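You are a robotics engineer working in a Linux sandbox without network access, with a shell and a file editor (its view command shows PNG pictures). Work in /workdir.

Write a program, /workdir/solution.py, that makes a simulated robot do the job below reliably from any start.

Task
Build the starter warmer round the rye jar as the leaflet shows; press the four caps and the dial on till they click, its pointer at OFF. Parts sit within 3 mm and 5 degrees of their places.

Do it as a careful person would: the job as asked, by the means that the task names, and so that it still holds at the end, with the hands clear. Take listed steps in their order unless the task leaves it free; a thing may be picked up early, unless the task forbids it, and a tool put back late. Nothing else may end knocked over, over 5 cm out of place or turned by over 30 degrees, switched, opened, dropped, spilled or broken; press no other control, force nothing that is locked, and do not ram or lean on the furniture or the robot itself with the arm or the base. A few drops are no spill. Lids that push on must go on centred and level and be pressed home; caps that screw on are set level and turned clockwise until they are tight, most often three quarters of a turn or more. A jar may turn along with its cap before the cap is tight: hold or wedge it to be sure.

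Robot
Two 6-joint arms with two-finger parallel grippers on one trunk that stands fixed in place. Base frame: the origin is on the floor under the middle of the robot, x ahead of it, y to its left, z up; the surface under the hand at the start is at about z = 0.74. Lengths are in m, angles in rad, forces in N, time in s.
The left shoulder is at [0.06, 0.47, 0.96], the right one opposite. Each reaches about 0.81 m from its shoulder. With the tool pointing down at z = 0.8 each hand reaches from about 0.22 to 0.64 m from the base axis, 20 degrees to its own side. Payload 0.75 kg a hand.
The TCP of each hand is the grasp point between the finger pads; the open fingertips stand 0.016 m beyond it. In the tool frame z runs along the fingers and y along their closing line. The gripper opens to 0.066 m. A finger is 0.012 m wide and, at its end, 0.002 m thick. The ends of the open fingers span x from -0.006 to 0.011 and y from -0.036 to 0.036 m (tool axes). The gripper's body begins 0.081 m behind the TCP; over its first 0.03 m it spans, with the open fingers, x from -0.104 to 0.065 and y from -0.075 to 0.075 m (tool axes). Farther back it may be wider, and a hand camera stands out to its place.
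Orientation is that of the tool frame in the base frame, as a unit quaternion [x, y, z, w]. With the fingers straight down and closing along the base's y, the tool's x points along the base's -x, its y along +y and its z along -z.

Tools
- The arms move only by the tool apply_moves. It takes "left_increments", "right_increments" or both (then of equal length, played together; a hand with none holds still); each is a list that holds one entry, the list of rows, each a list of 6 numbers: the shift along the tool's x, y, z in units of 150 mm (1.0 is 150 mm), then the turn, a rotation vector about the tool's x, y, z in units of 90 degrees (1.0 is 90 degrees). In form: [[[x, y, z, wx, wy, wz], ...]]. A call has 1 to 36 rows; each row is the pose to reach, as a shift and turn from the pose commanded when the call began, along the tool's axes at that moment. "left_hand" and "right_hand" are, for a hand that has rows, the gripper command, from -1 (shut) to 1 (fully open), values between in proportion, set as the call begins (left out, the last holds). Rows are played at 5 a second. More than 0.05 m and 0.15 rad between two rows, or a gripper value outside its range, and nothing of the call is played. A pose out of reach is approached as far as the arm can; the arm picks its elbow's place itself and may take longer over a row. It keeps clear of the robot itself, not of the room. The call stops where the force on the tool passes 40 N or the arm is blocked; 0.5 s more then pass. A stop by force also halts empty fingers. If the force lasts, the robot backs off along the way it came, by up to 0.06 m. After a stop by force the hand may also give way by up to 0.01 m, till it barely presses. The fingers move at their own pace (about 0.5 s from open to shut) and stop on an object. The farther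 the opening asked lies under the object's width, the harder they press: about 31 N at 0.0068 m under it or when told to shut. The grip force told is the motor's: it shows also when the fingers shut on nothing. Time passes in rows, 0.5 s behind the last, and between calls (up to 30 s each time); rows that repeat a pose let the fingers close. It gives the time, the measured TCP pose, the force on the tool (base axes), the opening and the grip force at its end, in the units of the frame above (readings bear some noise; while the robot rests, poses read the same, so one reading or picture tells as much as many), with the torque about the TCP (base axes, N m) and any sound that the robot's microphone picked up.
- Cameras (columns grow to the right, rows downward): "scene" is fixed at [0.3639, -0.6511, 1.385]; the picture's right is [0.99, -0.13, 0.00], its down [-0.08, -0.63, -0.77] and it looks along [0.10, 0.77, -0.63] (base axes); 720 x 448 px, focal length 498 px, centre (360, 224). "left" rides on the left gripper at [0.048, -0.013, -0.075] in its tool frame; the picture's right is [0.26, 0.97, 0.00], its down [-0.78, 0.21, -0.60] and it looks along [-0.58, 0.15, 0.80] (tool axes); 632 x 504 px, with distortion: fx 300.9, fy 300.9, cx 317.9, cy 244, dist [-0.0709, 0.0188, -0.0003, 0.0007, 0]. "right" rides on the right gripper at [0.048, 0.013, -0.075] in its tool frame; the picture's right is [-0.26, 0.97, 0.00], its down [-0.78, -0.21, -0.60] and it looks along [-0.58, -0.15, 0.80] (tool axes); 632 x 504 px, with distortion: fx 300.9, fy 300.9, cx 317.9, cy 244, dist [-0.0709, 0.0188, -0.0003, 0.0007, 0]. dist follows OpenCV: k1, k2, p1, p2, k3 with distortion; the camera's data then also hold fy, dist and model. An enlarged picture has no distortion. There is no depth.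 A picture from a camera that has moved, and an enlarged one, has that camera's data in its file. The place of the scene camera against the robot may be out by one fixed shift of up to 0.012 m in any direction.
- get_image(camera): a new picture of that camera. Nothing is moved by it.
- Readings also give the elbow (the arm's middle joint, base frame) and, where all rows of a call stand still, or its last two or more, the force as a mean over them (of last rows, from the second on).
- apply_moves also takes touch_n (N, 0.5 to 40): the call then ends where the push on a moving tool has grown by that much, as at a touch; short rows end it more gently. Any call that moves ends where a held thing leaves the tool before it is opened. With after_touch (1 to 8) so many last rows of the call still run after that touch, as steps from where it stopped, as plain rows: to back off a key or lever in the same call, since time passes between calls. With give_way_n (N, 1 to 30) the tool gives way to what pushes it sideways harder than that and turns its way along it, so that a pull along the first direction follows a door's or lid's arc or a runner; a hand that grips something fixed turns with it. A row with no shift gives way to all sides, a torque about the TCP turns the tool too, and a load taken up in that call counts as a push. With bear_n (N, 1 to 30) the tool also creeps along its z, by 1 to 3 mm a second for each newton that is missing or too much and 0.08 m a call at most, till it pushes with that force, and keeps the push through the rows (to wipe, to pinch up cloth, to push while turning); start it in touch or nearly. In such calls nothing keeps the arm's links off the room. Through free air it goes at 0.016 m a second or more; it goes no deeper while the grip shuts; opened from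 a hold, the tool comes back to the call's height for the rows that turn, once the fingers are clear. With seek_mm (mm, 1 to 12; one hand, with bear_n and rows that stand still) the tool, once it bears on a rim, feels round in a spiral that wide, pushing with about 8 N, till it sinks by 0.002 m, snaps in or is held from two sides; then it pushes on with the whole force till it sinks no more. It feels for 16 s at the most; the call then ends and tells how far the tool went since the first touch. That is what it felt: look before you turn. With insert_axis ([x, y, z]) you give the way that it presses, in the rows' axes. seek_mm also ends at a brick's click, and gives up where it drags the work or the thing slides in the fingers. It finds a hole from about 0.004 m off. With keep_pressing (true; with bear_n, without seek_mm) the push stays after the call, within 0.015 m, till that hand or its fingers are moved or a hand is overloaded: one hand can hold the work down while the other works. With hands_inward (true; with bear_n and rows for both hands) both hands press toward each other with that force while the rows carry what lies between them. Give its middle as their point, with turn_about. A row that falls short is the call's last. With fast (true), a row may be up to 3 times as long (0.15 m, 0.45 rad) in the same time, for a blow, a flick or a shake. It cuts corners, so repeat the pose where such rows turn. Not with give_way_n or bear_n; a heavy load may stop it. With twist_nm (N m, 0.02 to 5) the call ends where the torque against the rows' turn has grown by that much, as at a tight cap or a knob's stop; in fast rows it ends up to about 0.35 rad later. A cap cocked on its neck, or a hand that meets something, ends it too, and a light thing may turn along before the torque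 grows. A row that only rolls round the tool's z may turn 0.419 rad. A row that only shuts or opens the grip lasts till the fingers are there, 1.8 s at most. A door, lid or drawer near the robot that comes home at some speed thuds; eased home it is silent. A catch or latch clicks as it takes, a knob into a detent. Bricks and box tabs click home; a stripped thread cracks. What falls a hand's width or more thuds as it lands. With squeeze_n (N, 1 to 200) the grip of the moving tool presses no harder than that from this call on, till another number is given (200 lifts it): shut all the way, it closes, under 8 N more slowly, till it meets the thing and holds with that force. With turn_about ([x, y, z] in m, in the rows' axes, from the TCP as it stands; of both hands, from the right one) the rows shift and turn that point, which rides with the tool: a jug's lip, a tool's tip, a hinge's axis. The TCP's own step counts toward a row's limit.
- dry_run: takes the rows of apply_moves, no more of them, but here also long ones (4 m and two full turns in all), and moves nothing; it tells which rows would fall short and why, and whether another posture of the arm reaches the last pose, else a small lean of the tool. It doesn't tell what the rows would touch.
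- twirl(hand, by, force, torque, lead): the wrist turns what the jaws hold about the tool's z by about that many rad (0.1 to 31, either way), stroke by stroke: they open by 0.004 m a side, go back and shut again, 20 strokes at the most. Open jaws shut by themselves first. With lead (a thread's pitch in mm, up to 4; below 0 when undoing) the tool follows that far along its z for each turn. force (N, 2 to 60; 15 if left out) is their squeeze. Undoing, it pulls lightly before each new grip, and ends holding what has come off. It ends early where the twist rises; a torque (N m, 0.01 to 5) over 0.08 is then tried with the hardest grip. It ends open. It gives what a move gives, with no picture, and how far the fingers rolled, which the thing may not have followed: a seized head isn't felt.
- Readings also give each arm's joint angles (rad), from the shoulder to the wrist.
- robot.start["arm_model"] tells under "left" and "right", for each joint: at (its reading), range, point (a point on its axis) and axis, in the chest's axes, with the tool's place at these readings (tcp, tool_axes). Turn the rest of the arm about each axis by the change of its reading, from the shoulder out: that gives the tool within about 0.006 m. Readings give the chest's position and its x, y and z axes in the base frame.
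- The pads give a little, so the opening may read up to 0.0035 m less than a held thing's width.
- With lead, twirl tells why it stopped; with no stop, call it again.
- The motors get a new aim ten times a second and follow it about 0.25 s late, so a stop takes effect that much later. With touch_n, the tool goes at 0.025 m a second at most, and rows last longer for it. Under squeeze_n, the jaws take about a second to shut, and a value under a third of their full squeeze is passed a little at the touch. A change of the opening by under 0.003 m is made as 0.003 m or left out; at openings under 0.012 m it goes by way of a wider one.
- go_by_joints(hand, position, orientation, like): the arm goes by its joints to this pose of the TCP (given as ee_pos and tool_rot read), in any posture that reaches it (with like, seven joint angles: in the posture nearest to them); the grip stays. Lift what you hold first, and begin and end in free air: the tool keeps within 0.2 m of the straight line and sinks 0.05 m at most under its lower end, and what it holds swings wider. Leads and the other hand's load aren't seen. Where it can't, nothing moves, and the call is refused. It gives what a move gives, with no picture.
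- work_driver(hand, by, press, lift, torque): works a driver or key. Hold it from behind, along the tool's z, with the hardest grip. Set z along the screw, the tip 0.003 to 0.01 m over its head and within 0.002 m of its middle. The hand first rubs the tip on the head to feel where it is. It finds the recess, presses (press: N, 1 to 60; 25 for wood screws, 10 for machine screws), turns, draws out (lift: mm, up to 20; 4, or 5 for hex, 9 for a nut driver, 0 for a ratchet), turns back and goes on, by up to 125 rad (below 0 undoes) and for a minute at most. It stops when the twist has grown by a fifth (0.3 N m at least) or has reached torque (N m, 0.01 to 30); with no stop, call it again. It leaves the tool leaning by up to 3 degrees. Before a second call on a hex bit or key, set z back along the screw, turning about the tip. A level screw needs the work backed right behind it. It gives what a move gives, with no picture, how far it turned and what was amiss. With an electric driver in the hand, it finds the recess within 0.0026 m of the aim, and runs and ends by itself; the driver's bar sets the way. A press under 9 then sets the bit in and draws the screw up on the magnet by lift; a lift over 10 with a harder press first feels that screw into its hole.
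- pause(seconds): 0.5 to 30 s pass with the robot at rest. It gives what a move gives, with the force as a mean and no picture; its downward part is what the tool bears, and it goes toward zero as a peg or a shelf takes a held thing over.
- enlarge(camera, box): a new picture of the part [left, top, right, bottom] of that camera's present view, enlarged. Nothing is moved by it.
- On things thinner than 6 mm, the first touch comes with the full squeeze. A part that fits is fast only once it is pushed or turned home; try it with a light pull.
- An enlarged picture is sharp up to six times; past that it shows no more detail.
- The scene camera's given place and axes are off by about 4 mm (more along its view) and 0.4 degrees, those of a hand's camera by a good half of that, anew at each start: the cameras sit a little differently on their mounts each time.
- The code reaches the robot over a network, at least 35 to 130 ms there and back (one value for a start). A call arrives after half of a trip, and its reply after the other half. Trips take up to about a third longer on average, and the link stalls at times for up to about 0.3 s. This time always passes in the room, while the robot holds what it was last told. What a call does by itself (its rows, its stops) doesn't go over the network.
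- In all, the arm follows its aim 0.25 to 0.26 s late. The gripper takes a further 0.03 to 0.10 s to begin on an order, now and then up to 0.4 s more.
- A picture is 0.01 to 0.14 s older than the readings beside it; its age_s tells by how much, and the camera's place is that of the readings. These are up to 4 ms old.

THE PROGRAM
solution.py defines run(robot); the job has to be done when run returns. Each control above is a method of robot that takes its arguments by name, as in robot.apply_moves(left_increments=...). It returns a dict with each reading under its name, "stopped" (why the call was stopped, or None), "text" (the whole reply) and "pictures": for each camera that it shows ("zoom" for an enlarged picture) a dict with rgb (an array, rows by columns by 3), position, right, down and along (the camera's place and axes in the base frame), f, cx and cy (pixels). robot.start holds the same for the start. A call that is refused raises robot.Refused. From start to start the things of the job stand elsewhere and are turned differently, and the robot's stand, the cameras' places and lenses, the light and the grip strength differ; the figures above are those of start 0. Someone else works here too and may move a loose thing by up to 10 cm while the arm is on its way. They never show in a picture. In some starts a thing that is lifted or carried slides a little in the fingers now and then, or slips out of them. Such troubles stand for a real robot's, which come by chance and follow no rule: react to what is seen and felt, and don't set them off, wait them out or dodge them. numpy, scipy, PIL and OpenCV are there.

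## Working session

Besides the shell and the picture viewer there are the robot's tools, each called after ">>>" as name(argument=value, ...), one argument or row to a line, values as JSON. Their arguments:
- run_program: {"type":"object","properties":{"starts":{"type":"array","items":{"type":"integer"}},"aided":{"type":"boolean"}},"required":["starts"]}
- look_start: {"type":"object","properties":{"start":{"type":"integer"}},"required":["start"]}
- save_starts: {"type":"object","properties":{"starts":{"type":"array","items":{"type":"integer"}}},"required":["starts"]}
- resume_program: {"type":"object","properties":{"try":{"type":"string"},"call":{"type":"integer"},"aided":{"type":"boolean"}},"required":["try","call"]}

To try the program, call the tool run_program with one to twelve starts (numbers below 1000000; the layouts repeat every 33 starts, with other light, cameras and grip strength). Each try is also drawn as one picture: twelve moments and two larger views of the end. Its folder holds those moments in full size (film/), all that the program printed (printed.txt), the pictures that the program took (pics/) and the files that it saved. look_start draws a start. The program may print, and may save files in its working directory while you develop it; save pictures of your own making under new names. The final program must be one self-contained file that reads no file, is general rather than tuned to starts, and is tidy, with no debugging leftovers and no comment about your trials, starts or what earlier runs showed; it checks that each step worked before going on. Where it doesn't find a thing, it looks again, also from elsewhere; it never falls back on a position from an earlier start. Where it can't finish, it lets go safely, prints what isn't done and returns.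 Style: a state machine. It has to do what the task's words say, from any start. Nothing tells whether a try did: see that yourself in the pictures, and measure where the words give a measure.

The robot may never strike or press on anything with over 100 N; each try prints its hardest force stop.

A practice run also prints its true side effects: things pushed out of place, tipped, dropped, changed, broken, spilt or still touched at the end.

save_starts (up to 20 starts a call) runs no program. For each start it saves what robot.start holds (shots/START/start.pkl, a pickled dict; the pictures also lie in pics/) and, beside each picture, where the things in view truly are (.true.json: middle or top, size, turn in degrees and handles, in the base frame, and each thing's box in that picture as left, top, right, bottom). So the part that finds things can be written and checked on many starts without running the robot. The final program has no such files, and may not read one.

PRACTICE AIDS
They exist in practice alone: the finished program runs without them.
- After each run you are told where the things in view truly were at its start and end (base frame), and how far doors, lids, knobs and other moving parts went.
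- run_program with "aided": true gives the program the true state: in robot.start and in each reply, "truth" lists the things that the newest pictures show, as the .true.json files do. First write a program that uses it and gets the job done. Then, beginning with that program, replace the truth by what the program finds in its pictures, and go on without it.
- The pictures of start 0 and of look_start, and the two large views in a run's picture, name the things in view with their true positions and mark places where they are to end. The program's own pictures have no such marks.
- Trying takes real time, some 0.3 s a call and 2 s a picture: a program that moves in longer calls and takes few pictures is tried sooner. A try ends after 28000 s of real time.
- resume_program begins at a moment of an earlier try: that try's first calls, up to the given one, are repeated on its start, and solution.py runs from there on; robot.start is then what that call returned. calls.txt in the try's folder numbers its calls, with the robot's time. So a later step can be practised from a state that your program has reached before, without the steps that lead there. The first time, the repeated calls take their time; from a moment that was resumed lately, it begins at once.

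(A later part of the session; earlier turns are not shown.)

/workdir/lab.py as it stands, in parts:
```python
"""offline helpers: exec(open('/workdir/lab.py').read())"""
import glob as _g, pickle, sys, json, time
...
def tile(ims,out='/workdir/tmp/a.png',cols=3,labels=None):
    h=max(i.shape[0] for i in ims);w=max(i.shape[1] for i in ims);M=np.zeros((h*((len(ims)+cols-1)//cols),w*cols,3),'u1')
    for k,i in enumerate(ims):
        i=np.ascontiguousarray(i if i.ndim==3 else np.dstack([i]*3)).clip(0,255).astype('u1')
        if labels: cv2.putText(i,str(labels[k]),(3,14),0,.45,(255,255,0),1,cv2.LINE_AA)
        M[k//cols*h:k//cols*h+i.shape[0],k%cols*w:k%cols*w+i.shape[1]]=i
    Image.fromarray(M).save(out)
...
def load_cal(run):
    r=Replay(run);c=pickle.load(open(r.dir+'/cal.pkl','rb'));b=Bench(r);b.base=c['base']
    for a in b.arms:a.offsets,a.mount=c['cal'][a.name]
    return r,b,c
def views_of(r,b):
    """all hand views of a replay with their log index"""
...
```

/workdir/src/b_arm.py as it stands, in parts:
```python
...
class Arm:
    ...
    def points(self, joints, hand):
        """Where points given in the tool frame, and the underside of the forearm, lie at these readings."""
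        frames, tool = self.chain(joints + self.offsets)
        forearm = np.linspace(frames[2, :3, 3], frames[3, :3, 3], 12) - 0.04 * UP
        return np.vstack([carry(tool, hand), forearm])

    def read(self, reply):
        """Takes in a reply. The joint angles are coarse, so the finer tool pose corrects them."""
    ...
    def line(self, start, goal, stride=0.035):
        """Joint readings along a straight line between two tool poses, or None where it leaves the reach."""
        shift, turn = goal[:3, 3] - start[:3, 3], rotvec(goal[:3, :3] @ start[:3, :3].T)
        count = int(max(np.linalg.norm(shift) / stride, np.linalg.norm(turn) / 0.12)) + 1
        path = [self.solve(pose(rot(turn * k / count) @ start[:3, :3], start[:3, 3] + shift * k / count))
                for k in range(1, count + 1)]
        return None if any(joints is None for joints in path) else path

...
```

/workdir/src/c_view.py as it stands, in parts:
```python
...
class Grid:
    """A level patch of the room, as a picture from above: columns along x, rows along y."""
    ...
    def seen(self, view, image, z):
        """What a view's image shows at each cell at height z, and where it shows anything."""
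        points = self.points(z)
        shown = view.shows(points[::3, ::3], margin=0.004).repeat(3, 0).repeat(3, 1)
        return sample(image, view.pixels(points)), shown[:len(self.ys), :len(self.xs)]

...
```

>>> run_program(
  starts=[0,1,2,4,5,7,9,13,15,16,18,19],
  aided=true,
)

```text
start 0: the program ran to its end; ended at 211 s after 133 calls; force stops 0; side effects: none; picture: runs/009_start0/film.png
truly, at the start (base frame, m): warmer base middle [0.378, 0.064, 0.762], turned 93.0 degrees; heat plate middle [0.338, 0.223, 0.746], turned -98.0 degrees; rye starter jar middle [0.548, -0.014, 0.778], turned 30.0 degrees; corner post middle [0.446, 0.35, 0.813], turned -90.0 degrees; warmer pane middle [0.432, 0.239, 0.794], turned -94.0 degrees; corner post middle [0.496, 0.35, 0.813], turned -90.0 degrees; warmer pane middle [0.477, 0.236, 0.794], turned -94.0 degrees; corner post middle [0.546, 0.35, 0.813], turned -90.0 degrees; warmer pane middle [0.522, 0.233, 0.794], turned -94.0 degrees; corner post middle [0.596, 0.35, 0.813], turned -90.0 degrees; warmer pane middle [0.567, 0.23, 0.794], turned -94.0 degrees; top frame middle [0.449, -0.206, 0.744], turned 148.0 degrees; warmer lid middle [0.606, -0.122, 0.755], turned 71.0 degrees; post cap middle [0.293, -0.072, 0.746], turned -91.0 degrees; post cap middle [0.334, -0.049, 0.746], turned -169.0 degrees; post cap middle [0.333, -0.093, 0.746], turned -34.0 degrees
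truly, at the end (base frame, m): warmer base middle [0.378, 0.064, 0.762], turned 93.0 degrees; heat plate middle [0.338, 0.223, 0.746], turned -98.0 degrees; rye starter jar middle [0.548, -0.014, 0.778], turned 30.0 degrees; corner post middle [0.446, 0.35, 0.813], turned -90.0 degrees; warmer pane middle [0.432, 0.239, 0.794], turned -94.0 degrees; corner post middle [0.496, 0.35, 0.813], turned -90.0 degrees; warmer pane middle [0.477, 0.236, 0.794], turned -94.0 degrees; corner post middle [0.546, 0.35, 0.813], turned -90.0 degrees; warmer pane middle [0.522, 0.233, 0.794], turned -94.0 degrees; corner post middle [0.596, 0.35, 0.813], turned -90.0 degrees; warmer pane middle [0.567, 0.23, 0.794], turned -94.0 degrees; top frame middle [0.449, -0.206, 0.744], turned 148.0 degrees; warmer lid middle [0.606, -0.122, 0.755], turned 71.0 degrees; post cap middle [0.293, -0.072, 0.746], turned -91.0 degrees; post cap middle [0.334, -0.049, 0.746], turned -169.0 degrees; post cap middle [0.333, -0.093, 0.746], turned -34.0 degrees
left off [ 0.  5. -8. 29. -9. 69.] n 8 rms 1.0 right off [-6.  3. -0. -6. 21. 35.] n 16 rms 1.1 base centre [0.3785 0.0611 0.7727] 92.27669920830076

start 1: the program ran to its end; ended at 198 s after 133 calls; force stops 0; side effects: none; picture: runs/009_start1/film.png
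truly, at the start (base frame, m): warmer base middle [0.434, -0.01, 0.762], turned -90.0 degrees; heat plate middle [0.591, 0.023, 0.746], turned -12.0 degrees; rye starter jar middle [0.507, -0.191, 0.778], turned -102.0 degrees; corner post middle [0.434, 0.305, 0.813], turned -88.0 degrees; warmer pane middle [0.453, 0.164, 0.794], turned -79.0 degrees; corner post middle [0.484, 0.307, 0.813], turned -88.0 degrees; warmer pane middle [0.497, 0.173, 0.794], turned -79.0 degrees; corner post middle [0.534, 0.309, 0.813], turned -88.0 degrees; warmer pane middle [0.541, 0.181, 0.794], turned -79.0 degrees; corner post middle [0.584, 0.311, 0.813], turned -88.0 degrees; warmer pane middle [0.585, 0.19, 0.794], turned -79.0 degrees; top frame middle [0.383, -0.219, 0.744], turned 107.0 degrees; warmer lid middle [0.684, -0.251, 0.755], turned 108.0 degrees; post cap middle [0.275, -0.132, 0.746], turned 72.0 degrees; post cap middle [0.257, -0.171, 0.746], turned 26.0 degrees; post cap middle [0.379, -0.342, 0.746], turned 61.0 degrees
truly, at the end (base frame, m): warmer base middle [0.434, -0.01, 0.762], turned -90.0 degrees; heat plate middle [0.591, 0.023, 0.746], turned -12.0 degrees; rye starter jar middle [0.507, -0.191, 0.778], turned -102.0 degrees; corner post middle [0.434, 0.305, 0.813], turned -88.0 degrees; warmer pane middle [0.453, 0.164, 0.794], turned -79.0 degrees; corner post middle [0.484, 0.307, 0.813], turned -88.0 degrees; warmer pane middle [0.497, 0.173, 0.794], turned -79.0 degrees; corner post middle [0.534, 0.309, 0.813], turned -88.0 degrees; warmer pane middle [0.541, 0.181, 0.794], turned -79.0 degrees; corner post middle [0.584, 0.311, 0.813], turned -88.0 degrees; warmer pane middle [0.585, 0.19, 0.794], turned -79.0 degrees; top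 frame middle [0.383, -0.219, 0.744], turned 107.0 degrees; warmer lid middle [0.684, -0.251, 0.755], turned 108.0 degrees; post cap middle [0.275, -0.132, 0.746], turned 72.0 degrees; post cap middle [0.257, -0.171, 0.746], turned 26.0 degrees; post cap middle [0.379, -0.342, 0.746], turned 61.0 degrees
left off [ 0. -3. -1. 30.  0. 34.] n 8 rms 1.7 right off [ 17.   1.   4. -60.  -8. -46.] n 16 rms 1.7 base centre [ 0.4344 -0.0125  0.7732] -90.26089885882388

start 2: the program ran to its end; ended at 209 s after 133 calls; force stops 0; side effects: none; picture: runs/009_start2/film.png
truly, at the start (base frame, m): warmer base middle [0.475, -0.015, 0.762], turned 175.0 degrees; heat plate middle [0.328, 0.247, 0.746], turned 86.0 degrees; rye starter jar middle [0.604, -0.098, 0.778], turned 1.0 degrees; corner post middle [0.438, 0.354, 0.813], turned -86.0 degrees; warmer pane middle [0.492, 0.173, 0.794], turned -64.0 degrees; corner post middle [0.488, 0.357, 0.813], turned -86.0 degrees; warmer pane middle [0.533, 0.193, 0.794], turned -64.0 degrees; corner post middle [0.538, 0.361, 0.813], turned -86.0 degrees; warmer pane middle [0.573, 0.212, 0.794], turned -64.0 degrees; corner post middle [0.588, 0.364, 0.813], turned -86.0 degrees; warmer pane middle [0.614, 0.232, 0.794], turned -64.0 degrees; top frame middle [0.455, -0.25, 0.744], turned -73.0 degrees; warmer lid middle [0.648, -0.249, 0.755], turned 11.0 degrees; post cap middle [0.347, -0.012, 0.746], turned -98.0 degrees; post cap middle [0.3, -0.116, 0.746], turned -23.0 degrees; post cap middle [0.369, -0.146, 0.746], turned -155.0 degrees
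truly, at the end (base frame, m): warmer base middle [0.475, -0.015, 0.762], turned 175.0 degrees; heat plate middle [0.328, 0.247, 0.746], turned 86.0 degrees; rye starter jar middle [0.604, -0.098, 0.778], turned 1.0 degrees; corner post middle [0.438, 0.354, 0.813], turned -86.0 degrees; corner post middle [0.488, 0.357, 0.813], turned -86.0 degrees; warmer pane middle [0.533, 0.193, 0.794], turned -64.0 degrees; corner post middle [0.538, 0.361, 0.813], turned -86.0 degrees; warmer pane middle [0.573, 0.212, 0.794], turned -64.0 degrees; corner post middle [0.588, 0.364, 0.813], turned -86.0 degrees; warmer pane middle [0.614, 0.232, 0.794], turned -64.0 degrees; top frame middle [0.455, -0.25, 0.744], turned -73.0 degrees; warmer lid middle [0.648, -0.249, 0.755], turned 11.0 degrees; post cap middle [0.347, -0.012, 0.746], turned -98.0 degrees; post cap middle [0.3, -0.116, 0.746], turned -23.0 degrees; post cap middle [0.369, -0.146, 0.746], turned -155.0 degrees; post cap middle [0.302, -0.161, 0.746], turned -70.0 degrees
left off [ 0. -4. 11. 13.  5.  2.] n 8 rms 1.7 right off [-0.  3. -7. 18. -5. 21.] n 16 rms 1.7 base centre [ 0.4748 -0.012   0.7725] 175.49054838950232

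start 4: the program ran to its end; ended at 212 s after 133 calls; force stops 0; side effects: none; picture: runs/009_start4/film.png
truly, at the start (base frame, m): warmer base middle [0.402, -0.031, 0.762], turned -98.0 degrees; heat plate middle [0.276, 0.116, 0.746], turned -115.0 degrees; rye starter jar middle [0.561, -0.334, 0.778], turned -60.0 degrees; corner post middle [0.284, 0.308, 0.813], turned -101.0 degrees; warmer pane middle [0.46, 0.177, 0.794], turned -102.0 degrees; corner post middle [0.333, 0.299, 0.813], turned -101.0 degrees; warmer pane middle [0.504, 0.167, 0.794], turned -102.0 degrees; corner post middle [0.382, 0.289, 0.813], turned -101.0 degrees; warmer pane middle [0.548, 0.158, 0.794], turned -102.0 degrees; corner post middle [0.431, 0.28, 0.813], turned -101.0 degrees; warmer pane middle [0.592, 0.149, 0.794], turned -102.0 degrees; top frame middle [0.392, -0.287, 0.744], turned 14.0 degrees; warmer lid middle [0.564, -0.219, 0.755], turned 145.0 degrees; post cap middle [0.248, -0.088, 0.746], turned 80.0 degrees; post cap middle [0.411, -0.165, 0.746], turned 154.0 degrees; post cap middle [0.289, -0.22, 0.746], turned -149.0 degrees
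truly, at the end (base frame, m): warmer base middle [0.402, -0.031, 0.762], turned -98.0 degrees; heat plate middle [0.276, 0.116, 0.746], turned -115.0 degrees; rye starter jar middle [0.561, -0.334, 0.778], turned -60.0 degrees; corner post middle [0.284, 0.308, 0.813], turned -101.0 degrees; warmer pane middle [0.46, 0.177, 0.794], turned -102.0 degrees; corner post middle [0.333, 0.299, 0.813], turned -101.0 degrees; warmer pane middle [0.504, 0.167, 0.794], turned -102.0 degrees; corner post middle [0.382, 0.289, 0.813], turned -101.0 degrees; warmer pane middle [0.548, 0.158, 0.794], turned -102.0 degrees; corner post middle [0.431, 0.28, 0.813], turned -101.0 degrees; warmer pane middle [0.592, 0.149, 0.794], turned -102.0 degrees; top frame middle [0.392, -0.287, 0.744], turned 14.0 degrees; warmer lid middle [0.564, -0.219, 0.755], turned 145.0 degrees; post cap middle [0.248, -0.088, 0.746], turned 80.0 degrees; post cap middle [0.411, -0.165, 0.746], turned 154.0 degrees; post cap middle [0.289, -0.22, 0.746], turned -149.0 degrees
left off [  0.   4.  -3. -53.  22. -13.] n 8 rms 1.3 right off [ -2.  -0.  -5.  17.  22. -39.] n 15 rms 1.5 base centre [ 0.3986 -0.0288  0.7731] -98.45117951775542

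start 5: the program ran to its end; ended at 211 s after 136 calls; force stops 0; side effects: none; picture: runs/009_start5/film.png
truly, at the start (base frame, m): warmer base middle [0.553, 0.032, 0.762], turned -95.0 degrees; heat plate middle [0.355, 0.027, 0.746], turned -158.0 degrees; rye starter jar middle [0.668, -0.113, 0.778], turned 150.0 degrees; corner post middle [0.507, 0.306, 0.813], turned -87.0 degrees; warmer pane middle [0.501, 0.189, 0.794], turned -88.0 degrees; corner post middle [0.557, 0.309, 0.813], turned -87.0 degrees; warmer pane middle [0.546, 0.191, 0.794], turned -88.0 degrees; corner post middle [0.607, 0.312, 0.813], turned -87.0 degrees; warmer pane middle [0.591, 0.193, 0.794], turned -88.0 degrees; corner post middle [0.656, 0.314, 0.813], turned -87.0 degrees; warmer pane middle [0.636, 0.195, 0.794], turned -88.0 degrees; top frame middle [0.537, -0.196, 0.744], turned -111.0 degrees; warmer lid middle [0.679, -0.217, 0.755], turned 7.0 degrees; post cap middle [0.416, -0.051, 0.746], turned -162.0 degrees; post cap middle [0.34, -0.096, 0.746], turned -99.0 degrees; post cap middle [0.352, -0.164, 0.746], turned -148.0 degrees
truly, at the end (base frame, m): warmer base middle [0.553, 0.032, 0.762], turned -95.0 degrees; heat plate middle [0.355, 0.027, 0.746], turned -158.0 degrees; rye starter jar middle [0.668, -0.113, 0.778], turned 150.0 degrees; corner post middle [0.507, 0.306, 0.813], turned -87.0 degrees; warmer pane middle [0.501, 0.189, 0.794], turned -88.0 degrees; corner post middle [0.557, 0.309, 0.813], turned -87.0 degrees; warmer pane middle [0.546, 0.191, 0.794], turned -88.0 degrees; corner post middle [0.607, 0.312, 0.813], turned -87.0 degrees; warmer pane middle [0.591, 0.193, 0.794], turned -88.0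 degrees; corner post middle [0.656, 0.314, 0.813], turned -87.0 degrees; warmer pane middle [0.636, 0.195, 0.794], turned -88.0 degrees; top frame middle [0.537, -0.196, 0.744], turned -111.0 degrees; warmer lid middle [0.679, -0.217, 0.755], turned 7.0 degrees; post cap middle [0.416, -0.051, 0.746], turned -162.0 degrees; post cap middle [0.34, -0.096, 0.746], turned -99.0 degrees; post cap middle [0.352, -0.164, 0.746], turned -148.0 degrees
left off [ -0.   4.  -9. -33. -17.   9.] n 8 rms 1.0 right off [-40.  -7.   3.  75.  42. -17.] n 16 rms 2.2 base centre [0.554  0.0275 0.7735] -96.09080784946732

start 7: the program ran to its end; ended at 203 s after 139 calls; force stops 0; side effects: none; picture: runs/009_start7/film.png
truly, at the start (base frame, m): warmer base middle [0.447, 0.054, 0.762], turned -88.0 degrees; heat plate middle [0.335, 0.209, 0.746], turned -38.0 degrees; rye starter jar middle [0.649, 0.09, 0.778], turned -85.0 degrees; corner post middle [0.48, 0.346, 0.813], turned -84.0 degrees; warmer pane middle [0.454, 0.23, 0.794], turned -90.0 degrees; corner post middle [0.529, 0.352, 0.813], turned -84.0 degrees; warmer pane middle [0.499, 0.23, 0.794], turned -90.0 degrees; corner post middle [0.579, 0.358, 0.813], turned -84.0 degrees; warmer pane middle [0.544, 0.23, 0.794], turned -90.0 degrees; corner post middle [0.629, 0.363, 0.813], turned -84.0 degrees; warmer pane middle [0.589, 0.229, 0.794], turned -90.0 degrees; top frame middle [0.442, -0.115, 0.744], turned -90.0 degrees; warmer lid middle [0.638, -0.094, 0.755], turned -2.0 degrees; post cap middle [0.31, 0.051, 0.746], turned -66.0 degrees; post cap middle [0.28, -0.076, 0.746], turned -10.0 degrees; post cap middle [0.302, -0.178, 0.746], turned -79.0 degrees
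truly, at the end (base frame, m): warmer base middle [0.447, 0.054, 0.762], turned -88.0 degrees; heat plate middle [0.335, 0.209, 0.746], turned -38.0 degrees; rye starter jar middle [0.649, 0.09, 0.778], turned -85.0 degrees; corner post middle [0.48, 0.346, 0.813], turned -84.0 degrees; warmer pane middle [0.454, 0.23, 0.794], turned -90.0 degrees; corner post middle [0.529, 0.352, 0.813], turned -84.0 degrees; warmer pane middle [0.499, 0.23, 0.794], turned -90.0 degrees; corner post middle [0.579, 0.358, 0.813], turned -84.0 degrees; warmer pane middle [0.544, 0.23, 0.794], turned -90.0 degrees; corner post middle [0.629, 0.363, 0.813], turned -84.0 degrees; warmer pane middle [0.589, 0.229, 0.794], turned -90.0 degrees; top frame middle [0.442, -0.115, 0.744], turned -90.0 degrees; warmer lid middle [0.638, -0.094, 0.755], turned -2.0 degrees; post cap middle [0.31, 0.051, 0.746], turned -66.0 degrees; post cap middle [0.28, -0.076, 0.746], turned -10.0 degrees; post cap middle [0.302, -0.178, 0.746], turned -79.0 degrees
left off [ -0.   2.   1. -26. -20.  20.] n 8 rms 1.3 right off [  6.  -2.  -3.  -1. -32.  70.] n 15 rms 1.9 base centre [0.452  0.0562 0.7731] -88.12203551547022

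start 9: the program ran to its end; ended at 214 s after 139 calls; force stops 0; side effects: none; picture: runs/009_start9/film.png
truly, at the start (base frame, m): warmer base middle [0.473, 0.075, 0.762], turned -90.0 degrees; heat plate middle [0.38, 0.225, 0.746], turned -45.0 degrees; rye starter jar middle [0.575, -0.057, 0.778], turned 87.0 degrees; corner post middle [0.418, 0.366, 0.813], turned -89.0 degrees; warmer pane middle [0.53, 0.225, 0.794], turned -91.0 degrees; corner post middle [0.468, 0.366, 0.813], turned -89.0 degrees; warmer pane middle [0.575, 0.224, 0.794], turned -91.0 degrees; corner post middle [0.518, 0.367, 0.813], turned -89.0 degrees; warmer pane middle [0.62, 0.223, 0.794], turned -91.0 degrees; corner post middle [0.568, 0.367, 0.813], turned -89.0 degrees; warmer pane middle [0.665, 0.221, 0.794], turned -91.0 degrees; top frame middle [0.447, -0.107, 0.744], turned -74.0 degrees; warmer lid middle [0.641, -0.191, 0.755], turned -151.0 degrees; post cap middle [0.34, 0.031, 0.746], turned -134.0 degrees; post cap middle [0.326, -0.051, 0.746], turned 82.0 degrees; post cap middle [0.325, -0.234, 0.746], turned -15.0 degrees
truly, at the end (base frame, m): warmer base middle [0.473, 0.075, 0.762], turned -90.0 degrees; heat plate middle [0.38, 0.225, 0.746], turned -45.0 degrees; rye starter jar middle [0.575, -0.057, 0.778], turned 87.0 degrees; corner post middle [0.418, 0.366, 0.813], turned -89.0 degrees; warmer pane middle [0.53, 0.225, 0.794], turned -91.0 degrees; corner post middle [0.468, 0.366, 0.813], turned -89.0 degrees; warmer pane middle [0.575, 0.224, 0.794], turned -91.0 degrees; corner post middle [0.518, 0.367, 0.813], turned -89.0 degrees; warmer pane middle [0.62, 0.223, 0.794], turned -91.0 degrees;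 corner post middle [0.568, 0.367, 0.813], turned -89.0 degrees; warmer pane middle [0.665, 0.221, 0.794], turned -91.0 degrees; top frame middle [0.447, -0.107, 0.744], turned -74.0 degrees; warmer lid middle [0.641, -0.191, 0.755], turned -151.0 degrees; post cap middle [0.34, 0.031, 0.746], turned -134.0 degrees; post cap middle [0.326, -0.051, 0.746], turned 82.0 degrees; post cap middle [0.325, -0.234, 0.746], turned -15.0 degrees
left off [ 0. -7.  1. 74. 12. -3.] n 8 rms 1.5 right off [  5.   3.  -7.   2. -27. -30.] n 16 rms 1.7 base centre [0.4771 0.0776 0.7733] -89.33376456261638

start 13: the program ran to its end; ended at 203 s after 139 calls; force stops 0; side effects: none; picture: runs/009_start13/film.png
truly, at the start (base frame, m): warmer base middle [0.604, 0.133, 0.762], turned 173.0 degrees; heat plate middle [0.313, 0.252, 0.746], turned -42.0 degrees; rye starter jar middle [0.418, -0.203, 0.778], turned 12.0 degrees; corner post middle [0.512, 0.429, 0.813], turned -83.0 degrees; warmer pane middle [0.483, 0.329, 0.794], turned -96.0 degrees; corner post middle [0.561, 0.435, 0.813], turned -83.0 degrees; warmer pane middle [0.528, 0.324, 0.794], turned -96.0 degrees; corner post middle [0.611, 0.441, 0.813], turned -83.0 degrees; warmer pane middle [0.573, 0.319, 0.794], turned -96.0 degrees; corner post middle [0.661, 0.447, 0.813], turned -83.0 degrees; warmer pane middle [0.618, 0.314, 0.794], turned -96.0 degrees; top frame middle [0.407, 0.046, 0.744], turned -85.0 degrees; warmer lid middle [0.563, -0.211, 0.755], turned 129.0 degrees; post cap middle [0.277, 0.161, 0.746], turned 176.0 degrees; post cap middle [0.29, 0.054, 0.746], turned 6.0 degrees; post cap middle [0.32, -0.062, 0.746], turned -164.0 degrees
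truly, at the end (base frame, m): warmer base middle [0.604, 0.133, 0.762], turned 173.0 degrees; heat plate middle [0.313, 0.252, 0.746], turned -42.0 degrees; rye starter jar middle [0.418, -0.203, 0.778], turned 12.0 degrees; corner post middle [0.512, 0.429, 0.813], turned -83.0 degrees; warmer pane middle [0.483, 0.329, 0.794], turned -96.0 degrees; corner post middle [0.561, 0.435, 0.813], turned -83.0 degrees; warmer pane middle [0.528, 0.324, 0.794], turned -96.0 degrees; corner post middle [0.611, 0.441, 0.813], turned -83.0 degrees; warmer pane middle [0.573, 0.319, 0.794], turned -96.0 degrees; corner post middle [0.661, 0.447, 0.813], turned -83.0 degrees; warmer pane middle [0.618, 0.314, 0.794], turned -96.0 degrees; top frame middle [0.407, 0.046, 0.744], turned -85.0 degrees; warmer lid middle [0.563, -0.211, 0.755], turned 129.0 degrees; post cap middle [0.277, 0.161, 0.746], turned 176.0 degrees; post cap middle [0.29, 0.054, 0.746], turned 6.0 degrees; post cap middle [0.32, -0.062, 0.746], turned -164.0 degrees
left off [  0.   7.  -9.  -4. -24.  52.] n 7 rms 1.3 right off [-15.   1.  -0.  21.   3. -82.] n 15 rms 1.4 base centre [0.6084 0.1299 0.7727] 172.5115753592917

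start 15: the program ran to its end; ended at 207 s after 133 calls; force stops 0; side effects: none; picture: runs/009_start15/film.png
truly, at the start (base frame, m): warmer base middle [0.456, 0.122, 0.762], turned -86.0 degrees; heat plate middle [0.329, 0.353, 0.746], turned 89.0 degrees; rye starter jar middle [0.387, -0.237, 0.778], turned -172.0 degrees; corner post middle [0.41, 0.392, 0.813], turned -86.0 degrees; warmer pane middle [0.465, 0.289, 0.794], turned -91.0 degrees; corner post middle [0.46, 0.396, 0.813], turned -86.0 degrees; warmer pane middle [0.51, 0.288, 0.794], turned -91.0 degrees; corner post middle [0.51, 0.4, 0.813], turned -86.0 degrees; warmer pane middle [0.555, 0.287, 0.794], turned -91.0 degrees; corner post middle [0.56, 0.404, 0.813], turned -86.0 degrees; warmer pane middle [0.6, 0.286, 0.794], turned -91.0 degrees; top frame middle [0.491, -0.07, 0.744], turned -124.0 degrees; warmer lid middle [0.662, -0.193, 0.755], turned 21.0 degrees; post cap middle [0.361, -0.024, 0.746], turned 74.0 degrees; post cap middle [0.323, -0.02, 0.746], turned -20.0 degrees; post cap middle [0.317, -0.063, 0.746], turned -39.0 degrees
truly, at the end (base frame, m): warmer base middle [0.456, 0.122, 0.762], turned -86.0 degrees; heat plate middle [0.329, 0.353, 0.746], turned 89.0 degrees; rye starter jar middle [0.387, -0.237, 0.778], turned -172.0 degrees; corner post middle [0.41, 0.392, 0.813], turned -86.0 degrees; warmer pane middle [0.465, 0.289, 0.794], turned -91.0 degrees; corner post middle [0.46, 0.396, 0.813], turned -86.0 degrees; warmer pane middle [0.51, 0.288, 0.794], turned -91.0 degrees; corner post middle [0.51, 0.4, 0.813], turned -86.0 degrees; warmer pane middle [0.555, 0.287, 0.794], turned -91.0 degrees; corner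 post middle [0.56, 0.404, 0.813], turned -86.0 degrees; warmer pane middle [0.6, 0.286, 0.794], turned -91.0 degrees; top frame middle [0.491, -0.07, 0.744], turned -124.0 degrees; warmer lid middle [0.662, -0.193, 0.755], turned 21.0 degrees; post cap middle [0.361, -0.024, 0.746], turned 74.0 degrees; post cap middle [0.323, -0.02, 0.746], turned -20.0 degrees; post cap middle [0.317, -0.063, 0.746], turned -39.0 degrees
left off [ -0.  -4.   1. 113.   7. 101.] n 8 rms 1.4 right off [  8.   7.  -3. -31.  -9.  74.] n 16 rms 2.3 base centre [0.459  0.1208 0.7721] -85.53981475945746

start 16: the program ran to its end; ended at 205 s after 139 calls; force stops 0; side effects: none; picture: runs/009_start16/film.png
truly, at the start (base frame, m): warmer base middle [0.475, 0.086, 0.762], turned -88.0 degrees; heat plate middle [0.32, 0.023, 0.746], turned -115.0 degrees; rye starter jar middle [0.623, 0.044, 0.778], turned 174.0 degrees; corner post middle [0.475, 0.348, 0.813], turned -92.0 degrees; warmer pane middle [0.468, 0.232, 0.794], turned -88.0 degrees; corner post middle [0.525, 0.346, 0.813], turned -92.0 degrees; warmer pane middle [0.513, 0.234, 0.794], turned -88.0 degrees; corner post middle [0.575, 0.344, 0.813], turned -92.0 degrees; warmer pane middle [0.558, 0.236, 0.794], turned -88.0 degrees; corner post middle [0.625, 0.342, 0.813], turned -92.0 degrees; warmer pane middle [0.603, 0.238, 0.794], turned -88.0 degrees; top frame middle [0.501, -0.076, 0.744], turned -88.0 degrees; warmer lid middle [0.632, -0.284, 0.755], turned -62.0 degrees; post cap middle [0.309, 0.099, 0.746], turned -158.0 degrees; post cap middle [0.397, -0.045, 0.746], turned 166.0 degrees; post cap middle [0.4, -0.1, 0.746], turned -109.0 degrees
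truly, at the end (base frame, m): warmer base middle [0.475, 0.086, 0.762], turned -88.0 degrees; heat plate middle [0.32, 0.023, 0.746], turned -115.0 degrees; rye starter jar middle [0.623, 0.044, 0.778], turned 174.0 degrees; corner post middle [0.475, 0.348, 0.813], turned -92.0 degrees; warmer pane middle [0.468, 0.232, 0.794], turned -88.0 degrees; corner post middle [0.525, 0.346, 0.813], turned -92.0 degrees; warmer pane middle [0.513, 0.234, 0.794], turned -88.0 degrees; corner post middle [0.575, 0.344, 0.813], turned -92.0 degrees; warmer pane middle [0.558, 0.236, 0.794], turned -88.0 degrees; corner post middle [0.625, 0.342, 0.813], turned -92.0 degrees; warmer pane middle [0.603, 0.238, 0.794], turned -88.0 degrees; top frame middle [0.501, -0.076, 0.744], turned -88.0 degrees; warmer lid middle [0.632, -0.284, 0.755], turned -62.0 degrees; post cap middle [0.309, 0.099, 0.746], turned -158.0 degrees; post cap middle [0.397, -0.045, 0.746], turned 166.0 degrees; post cap middle [0.4, -0.1, 0.746], turned -109.0 degrees
left off [ -0.  -1.  -1.   1.  23. -16.] n 8 rms 1.5 right off [  7.   2.  -1. -16.  11.  -5.] n 16 rms 1.8 base centre [0.473  0.0865 0.7731] -87.82674481689412

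start 18: the program ran to its end; ended at 206 s after 133 calls; force stops 0; side effects: none; picture: runs/009_start18/film.png
truly, at the start (base frame, m): warmer base middle [0.47, 0.073, 0.762], turned 83.0 degrees; heat plate middle [0.304, 0.072, 0.746], turned 105.0 degrees; rye starter jar middle [0.656, -0.07, 0.778], turned 144.0 degrees; corner post middle [0.419, 0.367, 0.813], turned -93.0 degrees; warmer pane middle [0.438, 0.236, 0.794], turned -89.0 degrees; corner post middle [0.469, 0.364, 0.813], turned -93.0 degrees; warmer pane middle [0.483, 0.236, 0.794], turned -89.0 degrees; corner post middle [0.519, 0.362, 0.813], turned -93.0 degrees; warmer pane middle [0.528, 0.237, 0.794], turned -89.0 degrees; corner post middle [0.569, 0.359, 0.813], turned -93.0 degrees; warmer pane middle [0.573, 0.237, 0.794], turned -89.0 degrees; top frame middle [0.509, -0.115, 0.744], turned -82.0 degrees; warmer lid middle [0.426, -0.281, 0.755], turned 99.0 degrees; post cap middle [0.319, -0.028, 0.746], turned -60.0 degrees; post cap middle [0.364, -0.068, 0.746], turned -139.0 degrees; post cap middle [0.366, -0.165, 0.746], turned -172.0 degrees
truly, at the end (base frame, m): warmer base middle [0.47, 0.073, 0.762], turned 83.0 degrees; heat plate middle [0.304, 0.072, 0.746], turned 105.0 degrees; rye starter jar middle [0.656, -0.07, 0.778], turned 144.0 degrees; corner post middle [0.419, 0.367, 0.813], turned -93.0 degrees; warmer pane middle [0.438, 0.236, 0.794], turned -89.0 degrees; corner post middle [0.469, 0.364, 0.813], turned -93.0 degrees; warmer pane middle [0.483, 0.236, 0.794], turned -89.0 degrees; corner post middle [0.519, 0.362, 0.813], turned -93.0 degrees; warmer pane middle [0.528, 0.237, 0.794], turned -89.0 degrees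; corner post middle [0.569, 0.359, 0.813], turned -93.0 degrees; warmer pane middle [0.573, 0.237, 0.794], turned -89.0 degrees; top frame middle [0.509, -0.115, 0.744], turned -82.0 degrees; warmer lid middle [0.426, -0.281, 0.755], turned 99.0 degrees; post cap middle [0.319, -0.028, 0.746], turned -60.0 degrees; post cap middle [0.364, -0.068, 0.746], turned -139.0 degrees; post cap middle [0.366, -0.165, 0.746], turned -172.0 degrees
left off [ -0.  11. -21. -15.  -2.  -9.] n 8 rms 1.8 right off [-20.  -5.   3.  36.  10. -33.] n 16 rms 1.9 base centre [0.4722 0.07   0.7734] 82.58096845006158

start 19: the program ran to its end; ended at 212 s after 133 calls; force stops 0; side effects: none; picture: runs/009_start19/film.png
truly, at the start (base frame, m): warmer base middle [0.409, 0.075, 0.762], turned 90.0 degrees; heat plate middle [0.298, 0.312, 0.746], turned 0.0 degrees; rye starter jar middle [0.598, -0.282, 0.778], turned -31.0 degrees; corner post middle [0.37, 0.323, 0.813], turned -81.0 degrees; warmer pane middle [0.438, 0.218, 0.794], turned -91.0 degrees; corner post middle [0.419, 0.331, 0.813], turned -81.0 degrees; warmer pane middle [0.483, 0.217, 0.794], turned -91.0 degrees; corner post middle [0.469, 0.339, 0.813], turned -81.0 degrees; warmer pane middle [0.528, 0.217, 0.794], turned -91.0 degrees; corner post middle [0.518, 0.346, 0.813], turned -81.0 degrees; warmer pane middle [0.573, 0.216, 0.794], turned -91.0 degrees; top frame middle [0.454, -0.151, 0.744], turned -94.0 degrees; warmer lid middle [0.622, -0.076, 0.755], turned 177.0 degrees; post cap middle [0.459, -0.021, 0.746], turned 73.0 degrees; post cap middle [0.418, -0.056, 0.746], turned 89.0 degrees; post cap middle [0.297, -0.156, 0.746], turned 20.0 degrees
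truly, at the end (base frame, m): warmer base middle [0.409, 0.075, 0.762], turned 90.0 degrees; heat plate middle [0.298, 0.312, 0.746], turned 0.0 degrees; rye starter jar middle [0.598, -0.282, 0.778], turned -31.0 degrees; corner post middle [0.37, 0.323, 0.813], turned -81.0 degrees; warmer pane middle [0.438, 0.218, 0.794], turned -91.0 degrees; corner post middle [0.419, 0.331, 0.813], turned -81.0 degrees; warmer pane middle [0.483, 0.217, 0.794], turned -91.0 degrees; corner post middle [0.469, 0.339, 0.813], turned -81.0 degrees; warmer pane middle [0.528, 0.217, 0.794], turned -91.0 degrees; corner post middle [0.518, 0.346, 0.813], turned -81.0 degrees; warmer pane middle [0.573, 0.216, 0.794], turned -91.0 degrees; top frame middle [0.454, -0.151, 0.744], turned -94.0 degrees; warmer lid middle [0.622, -0.076, 0.755], turned 177.0 degrees; post cap middle [0.459, -0.021, 0.746], turned 73.0 degrees; post cap middle [0.418, -0.056, 0.746], turned 89.0 degrees; post cap middle [0.297, -0.156, 0.746], turned 20.0 degrees
left off [ -0.   3.   3. -29.  31. -64.] n 8 rms 1.2 right off [ 21.  11. -12. -53.  40. -58.] n 15 rms 2.1 base centre [0.4013 0.0751 0.7725] 90.18132419735109
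```

```bash
cd /workdir && cat > exp/t_mos.py <<'EOF'
exec(open('/workdir/lab.py').read())
ims=[];lab=[]
for n in (0,1,2,4,5,7,9,13,15,16,18,19):
    r,b,c=load_cal(f'009_start{n}');V=[v for v in views_of(r,b) if c['tags'].get(v.index)=='survey']
    g=Grid(.18,.82,-.5,.55,.0017);S=0;W=0
    for v in V:
        im,sh=g.seen(v,v.rgb.astype('f4'),.745)
        P=g.points(.745);w=sh*(((v.eye[2]-.745)/np.linalg.norm(P-v.eye,axis=2))**40+1e-12)
        S=S+im*w[...,None];W=W+w
    M=(S/(W[...,None]+1e-20)).astype('u1').transpose(1,0,2)[::-1,::-1].copy()
    for x in np.arange(.2,.81,.1): cv2.line(M,(0,int((.82-x)/.0017)),(12,int((.82-x)/.0017)),(255,0,0));cv2.putText(M,'%.1f'%x,(14,int((.82-x)/.0017)+4),0,.35,(255,0,0))
    for y in np.arange(-.4,.51,.1): cv2.putText(M,'%.1f'%y,(int((.55-y)/.0017)-10,M.shape[0]-3),0,.35,(255,0,0))
    for s in(1,-1): cv2.circle(M,(int((.55-.47*s)/.0017),int((.82-.06)/.0017)),int(.58/.0017),(0,0,255))
    ims.append(M);lab.append(n)
tile(ims,cols=3,labels=lab)
EOF
python3 exp/t_mos.py
```

```text
(no output)
```

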